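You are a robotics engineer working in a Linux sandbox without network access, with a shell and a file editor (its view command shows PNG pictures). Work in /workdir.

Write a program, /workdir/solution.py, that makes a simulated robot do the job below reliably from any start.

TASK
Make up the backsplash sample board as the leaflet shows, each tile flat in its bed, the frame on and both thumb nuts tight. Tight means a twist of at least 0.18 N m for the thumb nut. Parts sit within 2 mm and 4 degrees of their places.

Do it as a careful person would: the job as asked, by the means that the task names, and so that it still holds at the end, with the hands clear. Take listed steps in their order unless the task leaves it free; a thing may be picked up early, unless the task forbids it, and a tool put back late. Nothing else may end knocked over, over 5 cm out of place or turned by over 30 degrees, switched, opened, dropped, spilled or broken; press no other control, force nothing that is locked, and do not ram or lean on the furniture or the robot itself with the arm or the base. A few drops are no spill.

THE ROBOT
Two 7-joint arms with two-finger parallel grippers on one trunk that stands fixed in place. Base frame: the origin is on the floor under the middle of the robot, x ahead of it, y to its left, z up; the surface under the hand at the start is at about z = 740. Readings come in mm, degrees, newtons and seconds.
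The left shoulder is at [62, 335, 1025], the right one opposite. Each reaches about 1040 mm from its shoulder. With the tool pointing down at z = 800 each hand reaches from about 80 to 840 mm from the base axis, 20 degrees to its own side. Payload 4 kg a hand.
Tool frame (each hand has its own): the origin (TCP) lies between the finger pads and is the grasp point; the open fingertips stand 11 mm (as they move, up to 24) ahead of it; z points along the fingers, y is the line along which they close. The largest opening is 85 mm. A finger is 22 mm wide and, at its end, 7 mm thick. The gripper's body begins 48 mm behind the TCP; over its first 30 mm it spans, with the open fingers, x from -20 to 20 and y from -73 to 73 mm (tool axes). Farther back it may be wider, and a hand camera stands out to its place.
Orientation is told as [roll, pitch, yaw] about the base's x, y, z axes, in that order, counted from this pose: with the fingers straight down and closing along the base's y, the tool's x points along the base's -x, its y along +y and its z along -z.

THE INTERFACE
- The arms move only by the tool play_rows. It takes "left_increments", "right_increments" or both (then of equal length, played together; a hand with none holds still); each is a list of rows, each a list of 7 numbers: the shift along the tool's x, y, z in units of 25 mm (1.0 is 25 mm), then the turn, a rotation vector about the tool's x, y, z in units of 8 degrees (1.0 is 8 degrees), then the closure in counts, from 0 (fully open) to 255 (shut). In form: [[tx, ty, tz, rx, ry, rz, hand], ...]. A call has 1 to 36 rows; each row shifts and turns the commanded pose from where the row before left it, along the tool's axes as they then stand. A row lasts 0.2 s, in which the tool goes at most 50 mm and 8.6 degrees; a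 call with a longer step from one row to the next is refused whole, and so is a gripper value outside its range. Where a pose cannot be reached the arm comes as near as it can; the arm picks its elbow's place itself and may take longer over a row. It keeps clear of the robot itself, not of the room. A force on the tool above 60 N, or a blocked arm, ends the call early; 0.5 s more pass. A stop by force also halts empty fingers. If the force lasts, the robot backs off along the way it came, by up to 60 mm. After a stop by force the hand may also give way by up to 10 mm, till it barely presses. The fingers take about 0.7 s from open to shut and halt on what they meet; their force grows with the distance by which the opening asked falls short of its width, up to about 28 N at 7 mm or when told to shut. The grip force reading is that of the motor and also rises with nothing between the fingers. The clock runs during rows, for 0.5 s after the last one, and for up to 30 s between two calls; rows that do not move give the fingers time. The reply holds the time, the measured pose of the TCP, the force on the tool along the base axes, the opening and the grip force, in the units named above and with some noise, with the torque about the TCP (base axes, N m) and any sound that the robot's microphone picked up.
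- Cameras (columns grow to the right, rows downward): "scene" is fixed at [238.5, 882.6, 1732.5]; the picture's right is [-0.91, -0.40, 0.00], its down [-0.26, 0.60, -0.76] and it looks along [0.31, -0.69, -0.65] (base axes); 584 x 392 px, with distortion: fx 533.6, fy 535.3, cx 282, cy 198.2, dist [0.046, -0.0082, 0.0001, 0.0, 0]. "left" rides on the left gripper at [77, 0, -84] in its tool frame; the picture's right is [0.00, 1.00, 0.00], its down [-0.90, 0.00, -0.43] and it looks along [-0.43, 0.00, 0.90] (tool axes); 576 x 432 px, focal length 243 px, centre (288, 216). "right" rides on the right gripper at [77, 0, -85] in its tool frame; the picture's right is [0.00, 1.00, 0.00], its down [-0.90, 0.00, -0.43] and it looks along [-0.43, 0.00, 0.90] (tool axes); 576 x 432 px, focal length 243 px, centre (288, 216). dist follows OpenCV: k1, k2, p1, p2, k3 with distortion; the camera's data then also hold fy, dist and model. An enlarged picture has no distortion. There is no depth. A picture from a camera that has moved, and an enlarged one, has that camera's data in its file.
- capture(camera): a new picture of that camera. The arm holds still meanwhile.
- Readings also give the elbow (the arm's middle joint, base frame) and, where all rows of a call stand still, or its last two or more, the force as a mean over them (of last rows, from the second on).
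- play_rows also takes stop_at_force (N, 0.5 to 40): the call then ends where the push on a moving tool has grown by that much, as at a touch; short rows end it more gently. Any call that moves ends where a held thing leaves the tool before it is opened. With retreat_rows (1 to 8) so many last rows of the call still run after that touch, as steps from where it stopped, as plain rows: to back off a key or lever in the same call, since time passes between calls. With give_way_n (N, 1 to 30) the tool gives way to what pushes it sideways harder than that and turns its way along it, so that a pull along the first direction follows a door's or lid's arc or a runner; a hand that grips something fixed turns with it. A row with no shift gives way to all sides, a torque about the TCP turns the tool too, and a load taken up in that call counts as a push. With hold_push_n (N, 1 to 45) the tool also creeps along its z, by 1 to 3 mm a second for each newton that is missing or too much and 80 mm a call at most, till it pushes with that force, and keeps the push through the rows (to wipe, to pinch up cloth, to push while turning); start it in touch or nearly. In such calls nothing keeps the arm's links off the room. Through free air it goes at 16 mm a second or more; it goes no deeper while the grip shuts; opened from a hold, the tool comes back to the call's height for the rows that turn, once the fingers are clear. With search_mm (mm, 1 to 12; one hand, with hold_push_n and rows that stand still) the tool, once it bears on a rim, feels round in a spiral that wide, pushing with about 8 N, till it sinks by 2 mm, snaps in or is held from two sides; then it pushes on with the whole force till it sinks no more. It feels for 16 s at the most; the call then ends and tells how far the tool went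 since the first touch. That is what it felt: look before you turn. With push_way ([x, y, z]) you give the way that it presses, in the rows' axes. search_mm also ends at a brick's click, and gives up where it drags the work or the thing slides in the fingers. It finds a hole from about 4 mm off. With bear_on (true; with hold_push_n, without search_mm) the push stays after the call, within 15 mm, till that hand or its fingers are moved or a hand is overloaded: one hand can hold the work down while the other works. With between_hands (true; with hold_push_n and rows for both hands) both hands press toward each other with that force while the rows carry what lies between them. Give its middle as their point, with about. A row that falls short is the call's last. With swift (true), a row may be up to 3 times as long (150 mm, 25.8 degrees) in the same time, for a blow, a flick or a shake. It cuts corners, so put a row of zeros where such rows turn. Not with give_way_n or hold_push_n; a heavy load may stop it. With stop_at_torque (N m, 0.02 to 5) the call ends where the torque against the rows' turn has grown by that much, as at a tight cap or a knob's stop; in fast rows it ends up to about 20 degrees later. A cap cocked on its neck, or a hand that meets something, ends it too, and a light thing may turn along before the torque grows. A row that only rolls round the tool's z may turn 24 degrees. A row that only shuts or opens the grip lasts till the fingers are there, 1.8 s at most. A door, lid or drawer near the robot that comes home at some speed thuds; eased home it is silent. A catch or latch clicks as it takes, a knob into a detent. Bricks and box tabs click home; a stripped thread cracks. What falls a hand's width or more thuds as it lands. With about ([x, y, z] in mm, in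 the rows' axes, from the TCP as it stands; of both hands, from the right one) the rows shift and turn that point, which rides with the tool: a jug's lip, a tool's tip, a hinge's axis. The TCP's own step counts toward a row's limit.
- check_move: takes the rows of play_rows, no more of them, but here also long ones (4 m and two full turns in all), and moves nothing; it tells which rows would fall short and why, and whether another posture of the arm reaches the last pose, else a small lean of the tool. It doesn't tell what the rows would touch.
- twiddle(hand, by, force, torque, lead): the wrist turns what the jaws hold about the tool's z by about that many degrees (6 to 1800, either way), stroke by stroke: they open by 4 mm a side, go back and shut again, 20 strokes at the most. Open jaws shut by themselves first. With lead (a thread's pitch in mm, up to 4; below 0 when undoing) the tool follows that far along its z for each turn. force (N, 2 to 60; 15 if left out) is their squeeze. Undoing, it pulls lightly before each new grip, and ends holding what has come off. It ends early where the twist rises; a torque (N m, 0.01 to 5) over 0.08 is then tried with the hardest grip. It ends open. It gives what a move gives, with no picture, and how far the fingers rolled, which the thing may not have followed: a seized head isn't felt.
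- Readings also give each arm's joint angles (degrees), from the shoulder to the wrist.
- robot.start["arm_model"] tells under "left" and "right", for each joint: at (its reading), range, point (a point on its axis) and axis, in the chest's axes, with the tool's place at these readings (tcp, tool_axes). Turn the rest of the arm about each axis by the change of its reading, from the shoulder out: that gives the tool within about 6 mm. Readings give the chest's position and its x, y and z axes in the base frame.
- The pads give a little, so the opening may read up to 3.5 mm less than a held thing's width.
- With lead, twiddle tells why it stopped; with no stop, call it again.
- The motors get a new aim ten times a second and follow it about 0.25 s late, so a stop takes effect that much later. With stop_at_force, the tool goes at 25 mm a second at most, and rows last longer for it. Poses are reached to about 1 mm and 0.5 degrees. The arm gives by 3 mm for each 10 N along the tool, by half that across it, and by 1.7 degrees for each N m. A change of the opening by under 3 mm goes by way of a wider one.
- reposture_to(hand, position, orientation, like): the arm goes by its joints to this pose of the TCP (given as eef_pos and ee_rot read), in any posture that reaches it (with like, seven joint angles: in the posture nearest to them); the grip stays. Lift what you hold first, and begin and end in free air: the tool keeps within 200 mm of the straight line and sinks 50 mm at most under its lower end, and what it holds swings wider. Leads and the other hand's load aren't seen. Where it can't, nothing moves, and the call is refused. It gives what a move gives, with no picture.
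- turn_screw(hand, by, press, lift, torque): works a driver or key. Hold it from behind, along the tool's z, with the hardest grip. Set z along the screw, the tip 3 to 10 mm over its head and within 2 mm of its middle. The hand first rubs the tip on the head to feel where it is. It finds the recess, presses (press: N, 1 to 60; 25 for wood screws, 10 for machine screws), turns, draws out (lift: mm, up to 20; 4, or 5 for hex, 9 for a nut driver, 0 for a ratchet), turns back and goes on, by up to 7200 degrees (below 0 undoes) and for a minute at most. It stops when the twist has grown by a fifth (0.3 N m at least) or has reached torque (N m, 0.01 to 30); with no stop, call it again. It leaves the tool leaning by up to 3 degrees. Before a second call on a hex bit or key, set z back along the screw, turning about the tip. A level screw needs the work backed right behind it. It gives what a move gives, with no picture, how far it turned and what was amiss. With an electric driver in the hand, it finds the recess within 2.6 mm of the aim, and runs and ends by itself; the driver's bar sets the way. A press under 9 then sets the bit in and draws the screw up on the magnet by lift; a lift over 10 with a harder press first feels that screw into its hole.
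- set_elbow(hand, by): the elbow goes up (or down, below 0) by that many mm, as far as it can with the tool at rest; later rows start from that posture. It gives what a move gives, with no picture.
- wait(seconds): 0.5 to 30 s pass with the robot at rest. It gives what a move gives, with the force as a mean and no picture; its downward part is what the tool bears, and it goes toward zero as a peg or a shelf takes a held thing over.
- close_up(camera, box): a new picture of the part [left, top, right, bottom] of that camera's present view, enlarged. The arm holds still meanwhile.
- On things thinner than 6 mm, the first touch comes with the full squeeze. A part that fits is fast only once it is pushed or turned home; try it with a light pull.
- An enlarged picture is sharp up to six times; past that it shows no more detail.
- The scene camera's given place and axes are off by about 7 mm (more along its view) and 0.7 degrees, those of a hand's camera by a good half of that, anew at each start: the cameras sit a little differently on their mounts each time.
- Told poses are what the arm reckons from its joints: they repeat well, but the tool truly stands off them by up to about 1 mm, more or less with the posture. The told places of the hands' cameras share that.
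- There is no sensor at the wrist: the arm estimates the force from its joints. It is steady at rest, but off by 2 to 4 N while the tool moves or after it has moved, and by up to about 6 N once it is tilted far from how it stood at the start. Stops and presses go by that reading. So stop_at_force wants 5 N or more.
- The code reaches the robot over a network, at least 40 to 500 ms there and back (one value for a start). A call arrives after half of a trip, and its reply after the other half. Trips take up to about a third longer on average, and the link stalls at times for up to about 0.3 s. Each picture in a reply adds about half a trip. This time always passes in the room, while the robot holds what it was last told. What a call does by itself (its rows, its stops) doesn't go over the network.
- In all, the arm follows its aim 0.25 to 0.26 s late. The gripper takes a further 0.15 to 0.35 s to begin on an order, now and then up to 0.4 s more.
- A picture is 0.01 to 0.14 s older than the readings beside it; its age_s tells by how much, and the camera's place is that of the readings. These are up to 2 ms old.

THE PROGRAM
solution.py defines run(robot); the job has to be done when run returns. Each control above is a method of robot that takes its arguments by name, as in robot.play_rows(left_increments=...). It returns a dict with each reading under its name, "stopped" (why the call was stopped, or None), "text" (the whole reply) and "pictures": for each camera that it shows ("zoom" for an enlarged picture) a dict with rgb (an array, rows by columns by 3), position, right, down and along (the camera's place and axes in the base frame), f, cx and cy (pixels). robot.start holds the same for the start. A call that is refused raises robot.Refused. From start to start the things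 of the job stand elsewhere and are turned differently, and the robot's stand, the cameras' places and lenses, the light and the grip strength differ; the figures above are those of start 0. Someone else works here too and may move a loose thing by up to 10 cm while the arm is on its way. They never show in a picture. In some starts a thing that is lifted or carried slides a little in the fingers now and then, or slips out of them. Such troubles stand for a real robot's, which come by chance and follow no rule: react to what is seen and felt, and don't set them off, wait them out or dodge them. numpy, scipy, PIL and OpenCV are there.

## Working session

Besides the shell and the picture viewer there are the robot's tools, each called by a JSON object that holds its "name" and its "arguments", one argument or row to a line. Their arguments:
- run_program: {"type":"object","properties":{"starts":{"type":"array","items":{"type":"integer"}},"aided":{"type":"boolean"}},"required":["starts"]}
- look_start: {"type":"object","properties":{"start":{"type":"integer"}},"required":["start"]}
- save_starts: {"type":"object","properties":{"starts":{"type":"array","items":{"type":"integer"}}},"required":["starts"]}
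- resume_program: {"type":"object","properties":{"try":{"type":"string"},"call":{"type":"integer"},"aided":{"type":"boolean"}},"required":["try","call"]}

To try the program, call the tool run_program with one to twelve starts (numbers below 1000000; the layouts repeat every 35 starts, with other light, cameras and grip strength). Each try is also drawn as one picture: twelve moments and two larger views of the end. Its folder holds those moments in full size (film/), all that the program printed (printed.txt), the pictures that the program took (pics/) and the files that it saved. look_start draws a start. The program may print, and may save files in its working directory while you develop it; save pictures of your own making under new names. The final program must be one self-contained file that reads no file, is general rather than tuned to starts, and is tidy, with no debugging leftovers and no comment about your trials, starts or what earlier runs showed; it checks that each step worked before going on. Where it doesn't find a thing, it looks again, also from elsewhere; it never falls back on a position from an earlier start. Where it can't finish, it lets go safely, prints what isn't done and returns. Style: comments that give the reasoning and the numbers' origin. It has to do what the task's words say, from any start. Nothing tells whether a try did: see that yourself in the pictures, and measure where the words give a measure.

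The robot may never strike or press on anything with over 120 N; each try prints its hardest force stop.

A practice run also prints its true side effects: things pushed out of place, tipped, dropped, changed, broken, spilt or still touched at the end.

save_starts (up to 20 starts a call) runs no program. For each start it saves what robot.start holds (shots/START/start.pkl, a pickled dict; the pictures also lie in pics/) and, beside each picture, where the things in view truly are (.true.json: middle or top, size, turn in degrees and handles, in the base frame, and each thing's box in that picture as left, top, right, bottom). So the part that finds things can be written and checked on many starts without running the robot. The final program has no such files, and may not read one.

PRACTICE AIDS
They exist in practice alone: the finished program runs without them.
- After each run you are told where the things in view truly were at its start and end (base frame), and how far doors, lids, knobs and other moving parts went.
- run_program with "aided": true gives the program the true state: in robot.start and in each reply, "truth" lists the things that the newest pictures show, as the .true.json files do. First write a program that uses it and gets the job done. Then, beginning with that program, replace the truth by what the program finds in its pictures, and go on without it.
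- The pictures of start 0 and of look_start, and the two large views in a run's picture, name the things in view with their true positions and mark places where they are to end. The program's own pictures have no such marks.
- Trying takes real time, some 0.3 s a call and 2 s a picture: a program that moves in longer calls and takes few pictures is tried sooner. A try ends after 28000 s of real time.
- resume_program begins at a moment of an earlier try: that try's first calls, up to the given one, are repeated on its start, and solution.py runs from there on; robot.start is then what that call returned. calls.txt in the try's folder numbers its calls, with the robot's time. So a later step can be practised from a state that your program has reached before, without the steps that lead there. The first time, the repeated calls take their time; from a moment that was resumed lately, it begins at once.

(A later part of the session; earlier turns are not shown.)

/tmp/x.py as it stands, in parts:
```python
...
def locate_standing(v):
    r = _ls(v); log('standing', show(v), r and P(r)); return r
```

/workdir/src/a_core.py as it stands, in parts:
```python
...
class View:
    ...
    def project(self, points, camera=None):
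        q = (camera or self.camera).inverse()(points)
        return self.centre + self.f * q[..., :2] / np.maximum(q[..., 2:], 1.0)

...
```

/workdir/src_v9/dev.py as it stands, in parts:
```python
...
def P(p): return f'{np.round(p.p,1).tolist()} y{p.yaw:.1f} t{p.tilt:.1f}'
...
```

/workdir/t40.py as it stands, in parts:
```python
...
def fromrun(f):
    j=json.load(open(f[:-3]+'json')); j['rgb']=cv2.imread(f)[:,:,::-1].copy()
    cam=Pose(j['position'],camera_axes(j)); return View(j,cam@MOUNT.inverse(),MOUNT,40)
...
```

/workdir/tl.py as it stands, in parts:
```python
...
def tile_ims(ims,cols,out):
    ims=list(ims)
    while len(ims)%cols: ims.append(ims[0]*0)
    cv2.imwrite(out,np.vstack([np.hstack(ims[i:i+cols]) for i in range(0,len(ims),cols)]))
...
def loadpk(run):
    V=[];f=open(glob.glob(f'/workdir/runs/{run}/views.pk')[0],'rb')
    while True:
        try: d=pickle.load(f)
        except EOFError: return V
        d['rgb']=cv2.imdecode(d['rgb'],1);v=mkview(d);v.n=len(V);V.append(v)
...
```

```bash
cd /workdir && diff -r src_v9 src; cat /tmp/x.py; cat build.sh
```

```text
diff -r src_v9/a_core.py src/a_core.py
166,168c166,168
<     def middle_at(self, z):
<         """Where the middle of the picture meets the level z."""
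<         ray = self.camera.R @ np.r_[(np.array(self.rgb.shape[1::-1]) / 2 - self.centre) / self.f, 1]
---
>     def on_level(self, z, uv=PICTURE / 2):
>         """Where a point of the picture, or else its middle, meets the level z."""
>         ray = self.camera.R @ np.r_[(uv - self.centre) / self.f, 1]
diff -r src_v9/b_model.py src/b_model.py
218a219,221
> # For its silhouette, the nut is two drums about the middle of its bulk, with the collar towards x.
> NUT_DRUMS = [[np.roll(heading(angle), 1) * radius + [x, 0, 0] for angle in range(0, 360, 15) for x in ends]
>              for radius, ends in ((13, (-5.7, 3.3)), (8, (3.3, 8.3)))]
diff -r src_v9/d_survey.py src/d_survey.py
50c50
<             off = np.where(view.inside(uv, 4), gap_xy(places, view.middle_at(z)), np.inf)
---
>             off = np.where(view.inside(uv, 4), gap_xy(places, view.on_level(z)), np.inf)
212a213,240
> 
> 
> def locate_standing(view):
>     """The pose of a nut that stands on its rim, with x towards its collar; None if a close look shows no such thing.
> 
>     Knurls and reflections hide its edges, so its silhouette is compared with the brass in the picture.
>     """
>     # Green exceeds blue by 50 to 110 tones on brass, and by under 30 on the table, the frame and the stone.
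>     yellow = view.tones[..., 1] - view.tones[..., 2]
>     count, patches, stats, middles = cv2.connectedComponentsWithStats(np.uint8(yellow > max(30, 0.4 * yellow.max())))
>     if count < 2:
>         return None
>     largest = 1 + stats[1:, cv2.CC_STAT_AREA].argmax()
>     brass, middle = patches == largest, middles[largest]
> 
>     def overlap(pose):
>         cover = np.zeros(brass.shape, np.uint8)
>         for drum in NUT_DRUMS:
>             cv2.fillConvexPoly(cover, cv2.convexHull(np.int32(view.project(pose(drum)))), 1)
>         cover = np.roll(cover, np.int32(middle - cv2.findNonZero(cover).mean((0, 1))), (1, 0))
>         return (cover & brass).sum() / (cover | brass).sum()
> 
>     # It may stand on the table, the tiles or the frame, and has to fit better than a nut that lies flat.
>     radius = SIZES["nut"][0] / 2
>     places = [view.on_level(TABLE + z + radius, middle) for z in (0, FLOOR + THICK, BEARER + HEIGHTS["frame"])]
>     best = max((flat(place, yaw) for place in places for yaw in range(0, 360, 6)), key=overlap)
>     rival = max(overlap(Pose(place, spin([0, lean, 0])).raised(-6)) for place in places for lean in (90, -90))
>     return best.raised(-radius) if overlap(best) > max(0.7, rival) else None
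diff -r src_v9/f_job.py src/f_job.py
220c220,225
<             raise self.disproved(part)
---
>             standing = part.kind == "nut" and locate_standing(view)
>             if not standing:
>                 raise self.disproved(part)
>             part.pose = standing
>             self.tip_over(hand, part)
>             raise Trouble("the nut stood on its rim")
398a404,421
> 
>     def tip_over(self, hand, nut):
>         """Nudge a nut that stands on its rim on to its collar or, if only the other side has room, on to its head."""
>         def room(pose):
>             """The nut comes to lie 18 mm ahead; the fingers set out as far behind it."""
>             ahead, behind = (Thing("nut", pose @ Pose([x, 0, 0])) for x in (18, -18))
>             gaps = [ahead.gap(other) for other in self.layout.around(nut)]
>             return min([self.layout.edge_room(ahead, np.zeros(3)), 0.0] + gaps) + min(behind.gap(self.board), 0.0)
> 
>         pose = max(nut.pose, nut.pose.turned(180), key=room) if nut.on_table else nut.pose
>         # The tips meet it 6 mm under its top, and pass as far over it once it lies.
>         start, end = (Pose(pose([x, 0, 20 + tip_reach(0)]), tool_axes(wrist_yaws(pose.yaw + 90)[0])) for x in (-20, 8))
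>         self.astray += [] if nut in self.astray else [nut]
>         hand.closure = SHUT
>         hand.go(start.at(max(hand.aim.p[2], start.p[2] + 20)), start.raised(20), step=15)
>         if not hand.feel(start.p[2]):
>             hand.play(hand.waypoints(hand.aim, end, 1.5, ease=False), stop_at_force=10)
>         hand.go(hand.aim.raised(45), step=15)
MOST_TROUBLES = 4
def run(robot):
    DEV['job'] = j = Job(Spy(robot))
    try:
        DEV['ctx'].append('test'); j.recover(); L = j.layout
        nuts = sorted([p for p in L.parts if p.kind == 'nut' and L.able(p)], key=lambda p: -p.pose.p[1] + abs(p.pose.p[0] - 600))
        nut = nuts[0]; hand = L.able(nut)[0]
        j.pick(hand, nut, L.free_grips(nut, hand)[0])
        L.spots = lambda *a: [(None, np.array([at_height(nut.pose.p + [dx, dy, 0], 0) for dx in (0,) for dy in (0, 8)]))]; L.around = lambda t: [L.board]
        place = L.plan_swing(nut, hand); del L.spots, L.around; j.put_down(hand, place)
        j.travel(hand, Pose(nut.pose.p + UP * 65, tool_axes(place.yaw))); j.examine(hand, nut)
        def tool(lean, height, across):
            middle = Pose(at_height(nut.pose.p, TABLE + height), tool_axes(place.yaw)).nudged([0, 0, 0, 0, lean, 0])
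            return middle @ Pose([-across, 0, 3.5 - tip_reach(nut.width)])
        hand.go(tool(SWING[0], 45, -4)); goal = tool(SWING[0], 9.5, -4)
        hand.go(goal.raised(5), step=10, turn=5); hand.feel(goal.p[2]); j.close_on(hand, 'nut', 26)
        goal = tool(SWING[1], 13, -4)
        hand.go(hand.aim.raised(25), goal.raised(20), goal.raised(4), step=10, turn=5); hand.feel(goal.p[2] - 4, expected=goal.p[2] + 3)
        hand.grip(counts(40)); hand.go(goal.raised(45), step=10)
        # turn it to some other direction
        y = wrist_yaws(place.yaw + 90)[0]; g = Pose(at_height(nut.pose.p, TABLE + 5 + tip_reach(14)), tool_axes(y))
        hand.go(g.raised(45)); hand.go(g, step=10); hand.grip(255); log('across', hand.opening)
        g2 = Pose(g.p, tool_axes(random.uniform(80, 280)))
        hand.go(g.raised(6), g2.raised(6)); hand.feel(g.p[2] - 1); hand.grip(counts(30)); hand.go(hand.aim.raised(45), step=10)
        log('STOOD'); j.astray.append(nut)
        for k in range(4):
            try:
                j.survey(); nut = min([p for p in L.parts if p.kind == 'nut'], key=lambda p: gap_xy(p.pose.p, g.p))
                j.pick(hand, nut, L.free_grips(nut, hand)[0]); log('GOT upturned', nut.upturned); print('got', k, nut.upturned); break
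            except Trouble as t:
                print(t); hand.look(); log('TRUTH', [(t['centre'], t['yaw'], t['tilt']) for t in DEV['truth'] if 'nut' in t['name']]); j.let_go()
        j.let_go()
    except Exception: log(traceback.format_exc()); print('CRASH', traceback.format_exc()[-300:])
trace(Job, 'tip_over')

_ls = locate_standing
def locate_standing(v):
    r = _ls(v); log('standing', show(v), r and P(r)); return r
#!/bin/bash
cd /workdir
if [ "$1" = final ]; then cat src/[a-z]_*.py > solution.py; else cat src/[a-z]_*.py src/dev.py $1 > solution.py; fi
python3 -m pyflakes solution.py 2>/dev/null | head; python3 -c "import ast;ast.parse(open('solution.py').read())"
cd /tmp && python3 -c "import runpy;runpy.run_path(\"/workdir/solution.py\")"
```

```bash
cd /workdir && cat t40.py; cat tl.py; cat sv.py; sed -n 195,240p src/f_job.py
```

```text
from tl import *
def fromrun(f):
    j=json.load(open(f[:-3]+'json')); j['rgb']=cv2.imread(f)[:,:,::-1].copy()
    cam=Pose(j['position'],camera_axes(j)); return View(j,cam@MOUNT.inverse(),MOUNT,40)
import tl,re,inspect
src=open('src/d_survey.py').read(); a=src.index('def locate_standing'); b=src.index('def find_dropped')
exec(src[a:b].replace('return best.raised(-radius) if overlap(best) > max(0.7, rival) else None','return best,overlap(best),rival,overlap(best.turned(180))'))
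if __name__=='__main__':
  for run,ns in (('025_start132',(706,738,758,780,828,848,869,919,941,1016)),('025_start108',(697,731,726))):
    for n in ns:
        v=fromrun(glob.glob(f'runs/{run}/pics/{n}_*.png')[0]); t=time.time(); r=locate_standing(v); print(n,r and (P(r[0]),np.round(r[1:],2)),round(time.time()-t,1))
# dev loader
import glob,pickle,json,sys,time,itertools
for f in sorted(glob.glob('/workdir/src/[a-z]_*.py')): exec(compile(open(f).read(),f,'exec'))
def mkview(d,mount=None):
    tool=Pose(*d['tool']); m=mount or (tool.inverse()@Pose(*d['camera']))
    v=View(dict(rgb=d['rgb'],f=d['f'],cx=d['centre'][0]+.5,cy=d['centre'][1]+.5),tool,m,d['opening']); v.tag=d['tag']; v.d=d
    return v
def load(run,mount=None): return [mkview(d,mount) for d in pickle.load(open(glob.glob(f'/workdir/runs/{run}/views.pkl')[0],'rb'))]
def canvas(v,k=2): return cv2.resize(v.rgb[:,:,::-1],None,fx=k,fy=k,interpolation=cv2.INTER_CUBIC)
def dl(im,v,a,b,col,k=2):
    u=(v.project(np.array([a,b]))+.5)*k-.5
    if abs(u).max()<1e4: cv2.line(im,tuple(int(x*16) for x in u[0]),tuple(int(x*16) for x in u[1]),col,1,cv2.LINE_AA,4)
def dshape(im,v,pose,sh,col=(0,0,255),k=2):
    for p,h in zip(sh.points,sh.halves): dl(im,v,pose(p-h*.5),pose(p+h*.5),col,k)
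def dblock(im,v,b,col=(0,255,0),k=2):
    for s in itertools.product((1,-1),repeat=3):
        for i in range(3):
            if s[i]>0:
                t=np.array(s);t[i]=-1;dl(im,v,b.pose(b.half*s),b.pose(b.half*t),col,k)
def tile_ims(ims,cols,out):
    ims=list(ims)
    while len(ims)%cols: ims.append(ims[0]*0)
    cv2.imwrite(out,np.vstack([np.hstack(ims[i:i+cols]) for i in range(0,len(ims),cols)]))
def P(p): return f'{np.round(p.p,2).tolist()} yaw {p.yaw:.2f} tilt {p.tilt:.2f}'
np.set_printoptions(suppress=True,linewidth=200)
S11=(2,5,8,14,20,26,27,31,34,56)
def truth11(s): return pickle.load(open(f'runs/011_start{s}/truth.pkl','rb'))
def tp(t): return flat([*t['centre'][:2],t['foot_top_z'][0]],t['yaw'])
def S(f,ref): return f'{np.round(ref.offset_to(f.pose),2)} s{f.support:.2f} n{f.count}'
def resid(v,pose,sh,bl=(),held=False,reach=.6,key=None):
    p=Profiles(v,pose,sh,reach,bl,held);o,w=p.peaks(reach);o=o/p.scale;out={}
    for k in np.flatnonzero(w>.3):
        i=p.index[k];out.setdefault(key(sh.points[i],sh.outs[i],p.crease[k]),[]).append(o[k])
    return {k:(len(x),round(float(np.median(x)),2)) for k,x in sorted(out.items())}
def load11(s):
    M=pickle.load(open('mounts11.pkl','rb'));V=load(f'011_start{s}')
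    for v in V: v.camera=v.tool@Pose(*M[s,v.d['hand']])
    return V
def loadpk(run):
    V=[];f=open(glob.glob(f'/workdir/runs/{run}/views.pk')[0],'rb')
    while True:
        try: d=pickle.load(f)
        except EOFError: return V
        d['rgb']=cv2.imdecode(d['rgb'],1);v=mkview(d);v.n=len(V);V.append(v)
def sheet(V,idx,out='pics/s.png',cols=3,k=1):
    ims=[]
    for i in idx:
        im=cv2.resize(canvas(V[i],k),(576*k,432*k));cv2.putText(im,f'v{i} {V[i].tag}',(4,16),0,.5,(0,255,255));ims.append(im)
    tile_ims(ims,cols,out)
from tl import *
V=loadpk(sys.argv[1]);idx=[int(a) for a in sys.argv[2:]];sheet(V,idx,cols=3 if len(idx)>4 else 2)
        fit = max(fits, key=lambda fit: fit.merit * (1.15 if fit is fits[0] else 1.0))
        if fit.support < 0.55:
            raise Trouble(f"the {kind} cannot be made out in the fingers")
        hand.held = view.tool.inverse() @ fit.pose @ grip.inverse()

    def disproved(self, part, by_touch=False):
        """Note that a supposed part is not there; then there may be no bare table under it either.

        Touch counts as three looks, since an empty bed has its tile's outline, and nearly the colour of slate.
        """
        self.doubts += [Thing(part.kind, part.pose)] * (3 if by_touch else 1)
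        self.layout.top &= ~footprint(part, 20)
        return Trouble(f"the {part.kind} is not where it was seen")

    def examine(self, hand, part):
        """A close look at a loose part from where the hand is."""
        view, others = hand.look(np.r_[part.outline(15), part.outline(15, part.height)]), self.layout.around(part)
        part.upturned = False
        fit = locate_lying(view, part, others)
        if part.kind == "nut":
            part.upturned = True
            other = locate_lying(view, part, others)
            part.upturned = other.support > fit.support + 0.05
            fit = other if part.upturned else fit
        if fit.support < 0.6:
            standing = part.kind == "nut" and locate_standing(view)
            if not standing:
                raise self.disproved(part)
            part.pose = standing
            self.tip_over(hand, part)
            raise Trouble("the nut stood on its rim")
        part.pose = fit.pose

    def approach(self, hand, part, goal, opening):
        """Come down over a part and examine it; gently, since the survey may have mistaken something taller for it."""
        self.travel(hand, goal.at(max(goal.p[2], TRAVEL)), opening)
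        if hand.play(hand.waypoints(hand.aim, hand.drawn_in(goal), 5, ease=False), stop_at_force=12):
            raise self.disproved(part)
        self.examine(hand, part)

    # ------------------------------------------------------------ handling one part

    def close_on(self, hand, kind, width):
        hand.grip(SHUT)
        self.check_grip(hand, kind, width)
```

```bash
cd /workdir && sed -n 340,425p src/f_job.py; grep -n -A14 "STOOD" runs/027_start14/log.txt | cut -c1-220; grep -n -B3 -A12 "> tip_over" runs/027_start14/log.txt | cut -c1-220 | head -50
```

```text
        hand.go(way[0].at(max(way[0].p[2], start.p[2] + 5)), step=10)
        self.check_grip(hand, kind, hand.load.width)
        # The first and the last step are taken in halves, to spare the grip.
        halves = [a.nudged(a.offset_to(b) / 2) for a, b in ((hand.aim, way[1]), way[-2:])]
        hand.follow(halves[:1] + way[1:-1] + halves[1:] + way[-1:])
        self.check_grip(hand, kind, hand.load.width)

    def release(self, hand, spare=SPARE):
        hand.grip(max(0, counts(hand.opening + 2 * spare)))
        hand.load = None
        hand.go(hand.aim.raised(45), step=15)

    def lower(self, hand, place):
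        """Carry the load to place and set it down by feel; tells whether it got all the way down."""
        goal = self.tool_for(hand, place)
        self.carry(hand, goal)
        hand.feel(goal.p[2] - 5, expected=goal.p[2] + 3, step=3)
        self.check_grip(hand, hand.load.kind, hand.load.width)
        # A part that has slid in the fingers meets the table early, but by less than a tile's thickness.
        return hand.pose.p[2] < goal.p[2] + 8

    def put_down(self, hand, place):
        part = hand.load
        if not self.lower(hand, place):
            raise Trouble(f"something lies where the {part.kind} was to go")
        lying = hand.pose @ hand.held
        part.pose = flat(at_height(lying.p, TABLE), lying.yaw)
        self.release(hand)
        self.layout.parts.append(part)

    def transfer(self, hand, part, place):
        """Carry a part to another place on the table."""
        self.pick(hand, part, self.layout.free_grips(part, hand)[0])
        self.put_down(hand, place)

    def turn_over(self, hand):
        """Put down the upturned nut that the hand holds, then swing it on to its rim and from there on its collar."""
        nut = hand.load
        place = self.layout.plan_swing(nut, hand)
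        self.put_down(hand, place)
        self.travel(hand, Pose(nut.pose.p + UP * 65, tool_axes(place.yaw)))
        self.examine(hand, nut)

        def tool(lean, height, across):
            """The head's middle, at this height, lies 3.5 mm behind the tips and so far across the pads."""
            middle = Pose(at_height(nut.pose.p, TABLE + height), tool_axes(place.yaw)).nudged([0, 0, 0, 0, lean, 0])
            return middle @ Pose([-across, 0, 3.5 - tip_reach(nut.width)])

        hand.go(tool(SWING[0], 45, -9))
        # The grip lies where the pads' low corners just clear the table. In between, the open fingers stay beside the
        # standing nut, so that it cannot roll away.
        for start, end, across in ((4.5, 13, -9), (13, 9.5, 1.7)):
            goal = tool(SWING[0], start, across)
            hand.go(goal.raised(5), step=10, turn=5)
            hand.settle(goal.raised(5), 0.5)
            if hand.feel(goal.p[2] - 5, expected=goal.p[2] + 2):
                hand.go(hand.aim.at(hand.pose.p[2] + 1.5))
            self.close_on(hand, "nut", nut.width)
            goal = tool(SWING[1], end, across)
            hand.go(hand.aim.raised(25), goal.raised(20), goal.raised(4), step=10, turn=5)
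            hand.feel(goal.p[2] - 4, expected=goal.p[2] + 3)
            self.check_grip(hand, "nut", nut.width)
            hand.grip(counts(nut.width + 2 * SPARE))
            hand.go(goal.raised(6), tool(np.mean(SWING), 18, -3.5), step=10, turn=5)

    def tip_over(self, hand, nut):
        """Nudge a nut that stands on its rim on to its collar or, if only the other side has room, on to its head."""
        def room(pose):
            """The nut comes to lie 18 mm ahead; the fingers set out as far behind it."""
            ahead, behind = (Thing("nut", pose @ Pose([x, 0, 0])) for x in (18, -18))
            gaps = [ahead.gap(other) for other in self.layout.around(nut)]
            return min([self.layout.edge_room(ahead, np.zeros(3)), 0.0] + gaps) + min(behind.gap(self.board), 0.0)

        pose = max(nut.pose, nut.pose.turned(180), key=room) if nut.on_table else nut.pose
        # The tips meet it 6 mm under its top, and pass as far over it once it lies.
        start, end = (Pose(pose([x, 0, 20 + tip_reach(0)]), tool_axes(wrist_yaws(pose.yaw + 90)[0])) for x in (-20, 8))
        self.astray += [] if nut in self.astray else [nut]
        hand.closure = SHUT
        hand.go(start.at(max(hand.aim.p[2], start.p[2] + 20)), start.raised(20), step=15)
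        if not hand.feel(start.p[2]):
            hand.play(hand.waypoints(hand.aim, end, 1.5, ease=False), stop_at_force=10)
        hand.go(hand.aim.raised(45), step=15)

    def slide(self, hand, part, shift):
        """Draw a part over the table, under the shut fingertips."""
        goal = part.pose.p + shift
15:[72 170s]  STOOD
16-[72 170s]   > survey
17-[78 176s]    seek nut@[624, 456, 740]/-0 -> None [([699.0, 459.0, 747.0], 148.0, 0), ([623.0, 453.0, 752.0], 79.0, 90)]
18-[91 204s]  found board@[646, 32, 740]/-174 frame@[698, 292, 741]/170 travertine@[594, -312, 740]/4 travertine@[796, -156, 740]/100 travertine@[664, -154, 740]/80 travertine@[854, -350, 740]/96 long amber@[536, -388, 7
19-[91 204s]   > pick left nut@[624, 454, 736]/0 [0.0, 0.0, 0.0] y0.0 t0.0
20-[96 223s]    fit nut  [v21] 10 [ 2.48 -2.    3.1  -0.11  0.02  0.  ] s0.47 n17
21-[96 223s]    lean [v21] nut@[624, 454, 736]/0 [625.1, 452.8, 741.6] y0.5 t6.9 s0.56 n20
22-[96 223s]    fit upturned  [v21] 10 [-1.86 -1.44  0.24 -0.06 -0.02  0.  ] s0.45 n24
23-[96 223s]    lean [v21] nut@[624, 454, 736]/0 [625.4, 451.1, 745.4] y0.1 t11.3 s0.56 n29
24-[96 223s]    standing v21 [625.1, 452.6, 740.0] y168.0 t0.0
25-[96 223s]    > tip_over left nut@[625, 453, 740]/168
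26-[100 238s]    TROUBLE the nut stood on its rim
27-[101 238s]  TRUTH [([699.0, 459.0, 747.0], 148.0, 0), ([645.0, 449.0, 752.0], 82.0, 90)]
28-[101 238s]  > let_go
29-[103 241s]   > survey
22-[96 223s]    fit upturned  [v21] 10 [-1.86 -1.44  0.24 -0.06 -0.02  0.  ] s0.45 n24
23-[96 223s]    lean [v21] nut@[624, 454, 736]/0 [625.4, 451.1, 745.4] y0.1 t11.3 s0.56 n29
24-[96 223s]    standing v21 [625.1, 452.6, 740.0] y168.0 t0.0
25:[96 223s]    > tip_over left nut@[625, 453, 740]/168
26-[100 238s]    TROUBLE the nut stood on its rim
27-[101 238s]  TRUTH [([699.0, 459.0, 747.0], 148.0, 0), ([645.0, 449.0, 752.0], 82.0, 90)]
28-[101 238s]  > let_go
29-[103 241s]   > survey
30-[108 249s]    seek nut@[624, 456, 740]/-0 -> None [([699.0, 459.0, 747.0], 148.0, 0), ([645.0, 449.0, 752.0], 82.0, 90)]
31-[113 258s]    seek nut@[625, 453, 740]/168 -> None [([699.0, 459.0, 747.0], 148.0, 0), ([645.0, 449.0, 752.0], 82.0, 90)]
32-[126 287s]  found board@[646, 34, 740]/-174 frame@[698, 290, 741]/170 travertine@[592, -312, 740]/0 travertine@[796, -156, 740]/100 travertine@[664, -152, 740]/80 travertine@[854, -350, 740]/96 long amber@[536, -390, 
33-[126 287s]   > pick left nut@[644, 448, 736]/0 [0.0, 0.0, 0.0] y0.0 t0.0
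34-[131 305s]    fit nut  [v34] 10 [ 4.4   0.16  3.49 -0.   -0.04  0.  ] s0.59 n21
35-[131 305s]    lean [v34] nut@[644, 448, 736]/0 [646.5, 449.4, 740.5] y-0.3 t9.7 s0.67 n24
36-[131 305s]    fit upturned  [v34] 10 [-0.31 -0.11 -0.29  0.05 -0.19  0.  ] s0.46 n24
37-[131 305s]    lean [v34] nut@[644, 448, 736]/0 [645.8, 447.9, 742.8] y0.1 t5.7 s0.58 n30
38-[131 305s]    standing v34 [646.7, 448.7, 740.0] y168.0 t0.0
39:[131 305s]    > tip_over left nut@[647, 449, 740]/168
40-[135 318s]    TROUBLE the nut stood on its rim
41-[136 318s]  TRUTH [([699.0, 459.0, 747.0], 148.0, 0), ([663.0, 446.0, 752.0], 78.0, 90)]
42-[136 318s]  > let_go
43-[138 322s]   > survey
44-[143 327s]    seek nut@[624, 456, 740]/-0 -> None [([699.0, 459.0, 747.0], 148.0, 0), ([663.0, 446.0, 752.0], 78.0, 90)]
45-[148 336s]    seek nut@[625, 453, 740]/168 -> [691.8, 444.7, 743.7] y0.0 t0.0 [([699.0, 459.0, 747.0], 148.0, 0), ([663.0, 446.0, 752.0], 78.0, 90)]
46-[153 345s]    seek nut@[647, 449, 740]/168 -> None [([699.0, 459.0, 747.0], 148.0, 0), ([663.0, 446.0, 752.0], 78.0, 90)]
47-[166 372s]  found board@[646, 34, 740]/-174 nut@[692, 445, 744]/0 frame@[700, 290, 741]/170 travertine@[592, -312, 740]/0 travertine@[664, -152, 740]/80 travertine@[796, -156, 740]/100 travertine@[854, -350, 740]/96 l
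48-[166 372s]   > pick left nut@[664, 444, 736]/0 [0.0, 0.0, 0.0] y0.0 t0.0
49-[171 391s]    fit nut  [v50] 10 [ 2.72  0.81  3.41  0.01  0.15 -0.  ] s0.49 n19
50-[171 391s]    lean [v50] nut@[664, 444, 736]/0 [666.8, 444.7, 743.6] y0.1 t0.5 s0.64 n23
51-[171 391s]    fit upturned  [v50] 10 [-2.13  0.64 -0.25 -0.01 -0.01  0.  ] s0.53 n28
52-[171 391s]    lean [v50] nut@[664, 444, 736]/0 [664.4, 444.4, 743.6] y-0.7 t6.0 s0.54 n28
53-[171 391s]    standing v50 [665.1, 445.4, 740.0] y168.0 t0.0
54:[171 391s]    > tip_over left nut@[665, 445, 740]/168
55-[175 404s]    TROUBLE the nut stood on its rim
56-[176 404s]  TRUTH [([701.0, 460.0, 747.0], 152.0, 0), ([681.0, 441.0, 752.0], 79.0, 90)]
57-[176 404s]  > let_go
58-[178 408s]   > survey
59-[183 416s]    seek nut@[624, 456, 740]/-0 -> [702.0, 459.9, 740.8] y-0.0 t0.0 [([701.0, 460.0, 747.0], 152.0, 0), ([681.0, 441.0, 752.0], 79.0, 90)]
60-[188 425s]    seek nut@[692, 445, 744]/0 -> [684.7, 440.5, 739.7] y0.0 t0.0 [([701.0, 460.0, 747.0], 152.0, 0), ([681.0, 441.0, 752.0], 79.0, 90)]
61-[202 452s]  found board@[646, 32, 740]/-174 nut@[702, 460, 741]/-0 nut@[685, 441, 740]/0 frame@[698, 292, 741]/170 travertine@[592, -312, 740]/0 travertine@[796, -158, 740]/100 travertine@[664, -154, 740]/80 travertin
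62-[202 452s]  Traceback (most recent call last):
63-  File "solution.py", line 2269, in run
64-    j.pick(hand, nut, L.free_grips(nut, hand)[0]); log('GOT upturned', nut.upturned); print('got', k, nut.upturned); break
65-                      ~~~~~~~~~~~~~~~~~~~~~~~^^^
66-IndexError: list index out of range
```

```bash
cd /workdir && cat > t42.py <<'E'
from t40 import *
ims=[]
for s,vs in ((1,[21]),(4,[21,31,41]),(9,[21]),(14,[21,34,50]),(20,[21,31,41])):
    V=loadpk(f'027_start{s}')
    for n in vs:
        v=V[n]; r=locate_standing(v); print(s,n,r and (P(r[0]),np.round(r[1:],2)))
        uv=v.project(r[0].p[None])[0].astype(int); c=v.rgb[max(0,uv[1]-60):uv[1]+60,max(0,uv[0]-60):uv[0]+60,::-1]
        c=cv2.resize(c,(300,300),interpolation=cv2.INTER_CUBIC); cv2.putText(c,f'{s} v{n}',(4,16),0,.5,(0,255,255)); ims.append(c)
tile_ims(ims,4,'pics/s.png')
E
python3 t42.py
```

```text
1 21 ('[540.02, 383.76, 753.0] yaw 0.00 tilt 0.00', array([0.9 , 0.83, 0.88]))
4 21 ('[653.28, 487.11, 753.0] yaw 114.00 tilt 0.00', array([0.68, 0.53, 0.63]))
4 31 ('[653.33, 487.14, 753.0] yaw 114.00 tilt 0.00', array([0.69, 0.53, 0.64]))
4 41 ('[653.24, 487.21, 753.0] yaw 114.00 tilt 0.00', array([0.67, 0.53, 0.63]))
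9 21 ('[557.0, 445.25, 753.0] yaw 174.00 tilt 0.00', array([0.92, 0.82, 0.88]))
14 21 ('[625.09, 452.58, 753.0] yaw 168.00 tilt 0.00', array([0.92, 0.82, 0.88]))
14 34 ('[646.71, 448.69, 753.0] yaw 168.00 tilt 0.00', array([0.91, 0.8 , 0.87]))
14 50 ('[665.13, 445.43, 753.0] yaw 168.00 tilt 0.00', array([0.91, 0.81, 0.87]))
20 21 ('[543.85, 567.39, 753.0] yaw -102.00 tilt 0.00', array([0.65, 0.5 , 0.62]))
20 31 ('[543.83, 567.28, 753.0] yaw -102.00 tilt 0.00', array([0.66, 0.51, 0.63]))
20 41 ('[543.92, 567.31, 753.0] yaw -102.00 tilt 0.00', array([0.65, 0.5 , 0.63]))
```

View /workdir/pics/s.png

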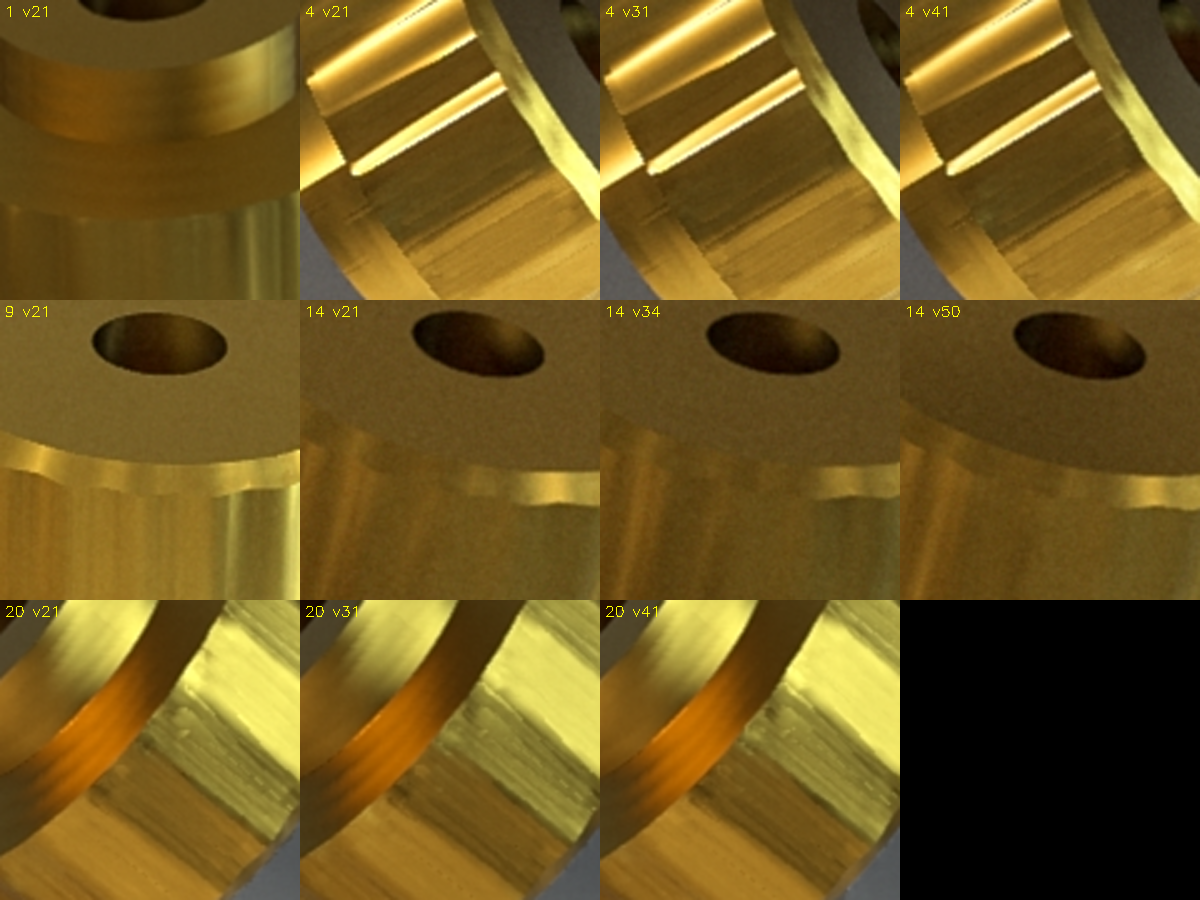

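```bash
cd /workdir && cat > t42.py <<'E'
from t40 import *
ims=[]
for s,vs in ((1,[21]),(4,[21]),(9,[21]),(14,[21]),(20,[21])):
    V=loadpk(f'027_start{s}')
    for n in vs:
        v=V[n]; r=locate_standing(v); print(s,n,r and (P(r[0]),np.round(r[1:],2)))
        y=v.tones[...,1]-v.tones[...,2]; m=np.uint8(y>max(30,.4*y.max()))*255
        c=cv2.resize(v.rgb[:,:,::-1],(400,300)); cv2.putText(c,f'{s} v{n}',(4,16),0,.5,(0,255,255)); ims.append(c)
        ims.append(cv2.resize(cv2.cvtColor(m,cv2.COLOR_GRAY2BGR),(400,300)))
tile_ims(ims,4,'pics/s.png')
E
python3 t42.py; sed -n 140,200p src/a_core.py
```

```text
1 21 ('[540.02, 383.76, 753.0] yaw 0.00 tilt 0.00', array([0.9 , 0.83, 0.88]))
4 21 ('[653.28, 487.11, 753.0] yaw 114.00 tilt 0.00', array([0.68, 0.53, 0.63]))
9 21 ('[557.0, 445.25, 753.0] yaw 174.00 tilt 0.00', array([0.92, 0.82, 0.88]))
14 21 ('[625.09, 452.58, 753.0] yaw 168.00 tilt 0.00', array([0.92, 0.82, 0.88]))
20 21 ('[543.85, 567.39, 753.0] yaw -102.00 tilt 0.00', array([0.65, 0.5 , 0.62]))

def camera_axes(picture):
    u, _, vt = np.linalg.svd(np.array([picture[k] for k in ("right", "down", "along")], float).T)
    return u @ vt


class View:
    """One picture with the pose of the camera and of the tool that carries it."""

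    def __init__(self, picture, tool, mount, opening):
        self.rgb = np.asarray(picture["rgb"])
        # The darks are lifted, so that an edge counts alike in sun and shade.
        self.tones = cv2.GaussianBlur(128 * np.log1p(self.rgb.astype(np.float32) / 40), (0, 0), 0.7)
        self.f = float(picture["f"])
        self.centre = np.array([picture["cx"], picture["cy"]], float) - 0.5
        self.tool = tool
        self.camera = tool @ mount
        self.opening = opening

    def project(self, points, camera=None):
        q = (camera or self.camera).inverse()(points)
        return self.centre + self.f * q[..., :2] / np.maximum(q[..., 2:], 1.0)

    def inside(self, uv, margin):
        return ((uv > margin) & (uv < np.array(self.rgb.shape[1::-1]) - 1 - margin)).all(-1)

    def on_level(self, z, uv=PICTURE / 2):
        """Where a point of the picture, or else its middle, meets the level z."""
        ray = self.camera.R @ np.r_[(uv - self.centre) / self.f, 1]
        return self.camera.p + ray * (z - self.camera.p[2]) / ray[2]


class Hand:
    """One arm, moved by absolute poses. aim mirrors the robot's commanded pose, from which the rows count."""

    def __init__(self, robot, name):
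        self.robot, self.name = robot, name
        self.side = 1 if name == "left" else -1
        self.reading = robot.start
        self.excess = 0.0  # by how much the arm tells its height too high
        chest = Pose(robot.start["chest position"], np.array(robot.start["chest axes"], float).T)
        self.shoulder = chest(robot.start["arm_model"][name]["point"][1])
        self.aim = self.pose
        self.closure = 0
        self.mount = MOUNT
        self.f = float(robot.start["pictures"][name]["f"])
        self.load = None  # the part in the fingers; its pose stays that from which it was picked
        self.gripped = self.held = None  # its pose in the tool's axes: as it was gripped, and as it was last seen

    @property
    def pose(self):
        turn = Rotation.from_euler("xyz", self.reading[self.name + "_ee_rot"], degrees=True)
        return Pose(self.reading[self.name + "_eef_pos"], turn.as_matrix() @ TOOL_DOWN).raised(-self.excess)

    @property
    def opening(self):
        return float(self.reading[self.name + "_opening"])

    @property
    def tips(self):
        """The height of the fingertips."""
```

View /workdir/pics/s.png

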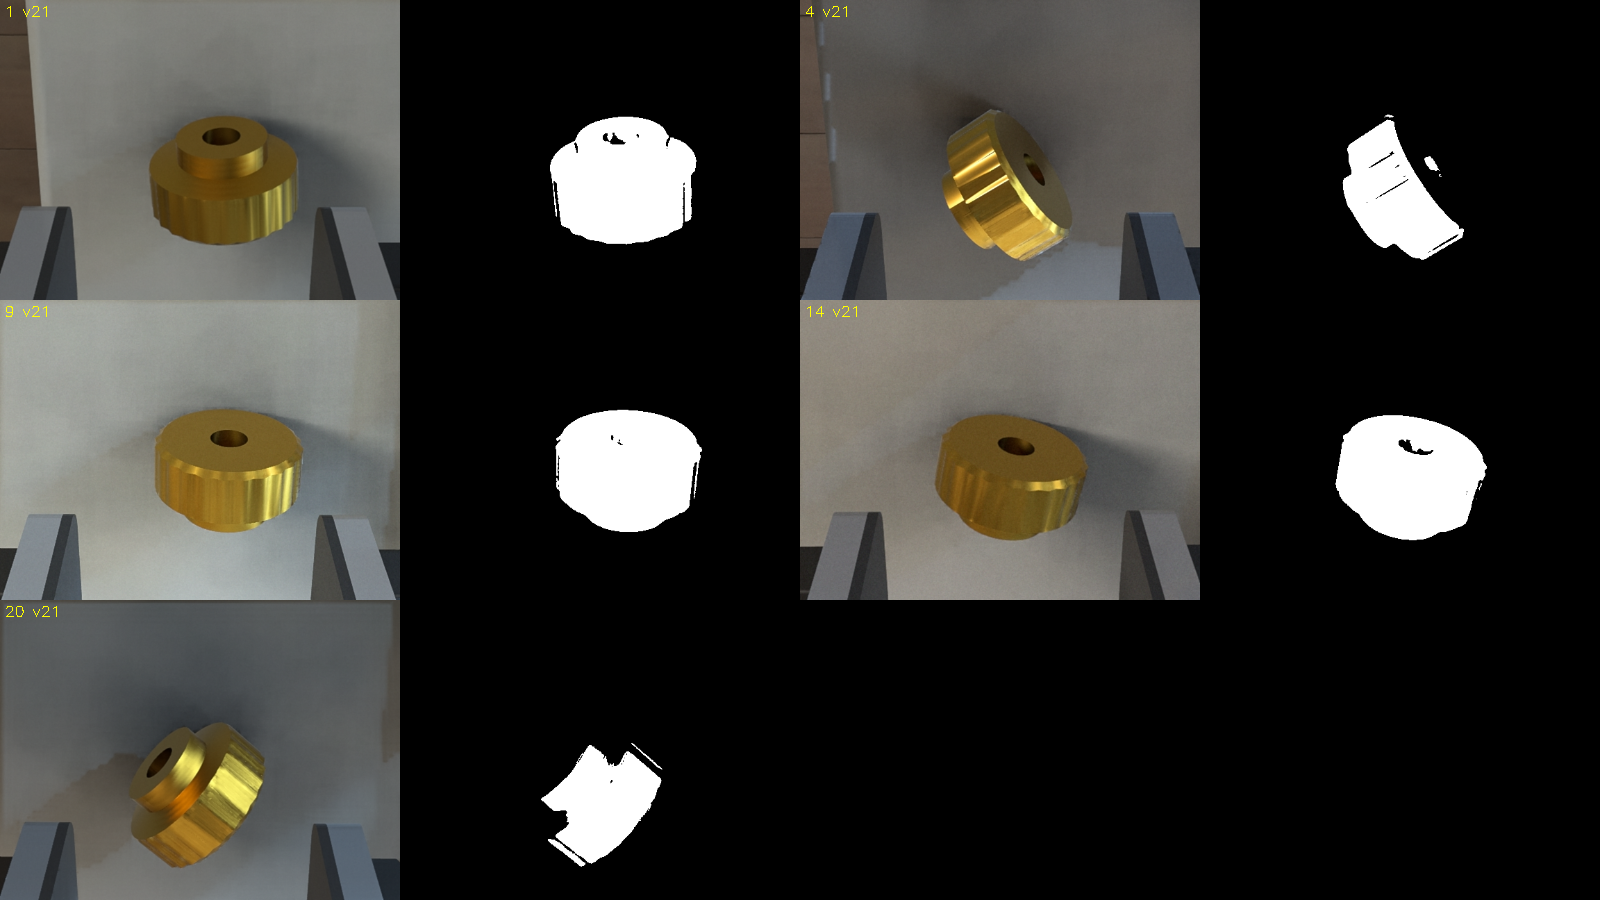

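```bash
cd /workdir && cat > t43.py <<'E'
from t40 import *
ims=[]
L=[(f'{s}',loadpk(f'027_start{s}')[21]) for s in (1,4,14,20)]
L+=[(f'132/{n}',fromrun(glob.glob(f'runs/025_start132/pics/{n}_*.png')[0])) for n in (706,758)]
for name,v in L:
    t=v.tones
    c=cv2.resize(v.rgb[:,:,::-1],(400,300)); cv2.putText(c,name,(4,16),0,.5,(0,255,255)); ims.append(c)
    for y in (t[...,1]-t[...,2],t[...,0]-t[...,2]):
        y=y-np.median(y)
        ims.append(cv2.resize(cv2.applyColorMap(np.uint8(np.clip((y+10)*255/60,0,255)),cv2.COLORMAP_JET),(400,300)))
    print(name,np.median(t.reshape(-1,3),0))
tile_ims(ims,3,'pics/s.png')
v=L[1][1]; print(v.rgb[220,320],v.rgb[300,370]); v=L[3][1]; print(v.rgb[250,205],v.rgb[210,310])
E
python3 t43.py
```

```text
1 [175.79102 175.91608 170.90411]
4 [150.54529 146.45522 143.34547]
14 [185.08325 181.76855 174.79701]
20 [147.52394 150.45569 150.0148 ]
132/706 [185.92299 188.4747  188.75786]
132/758 [175.70822 179.64233 183.18707]
[64 54 36] [85 77 58]
[82 71 44] [80 65 28]
```

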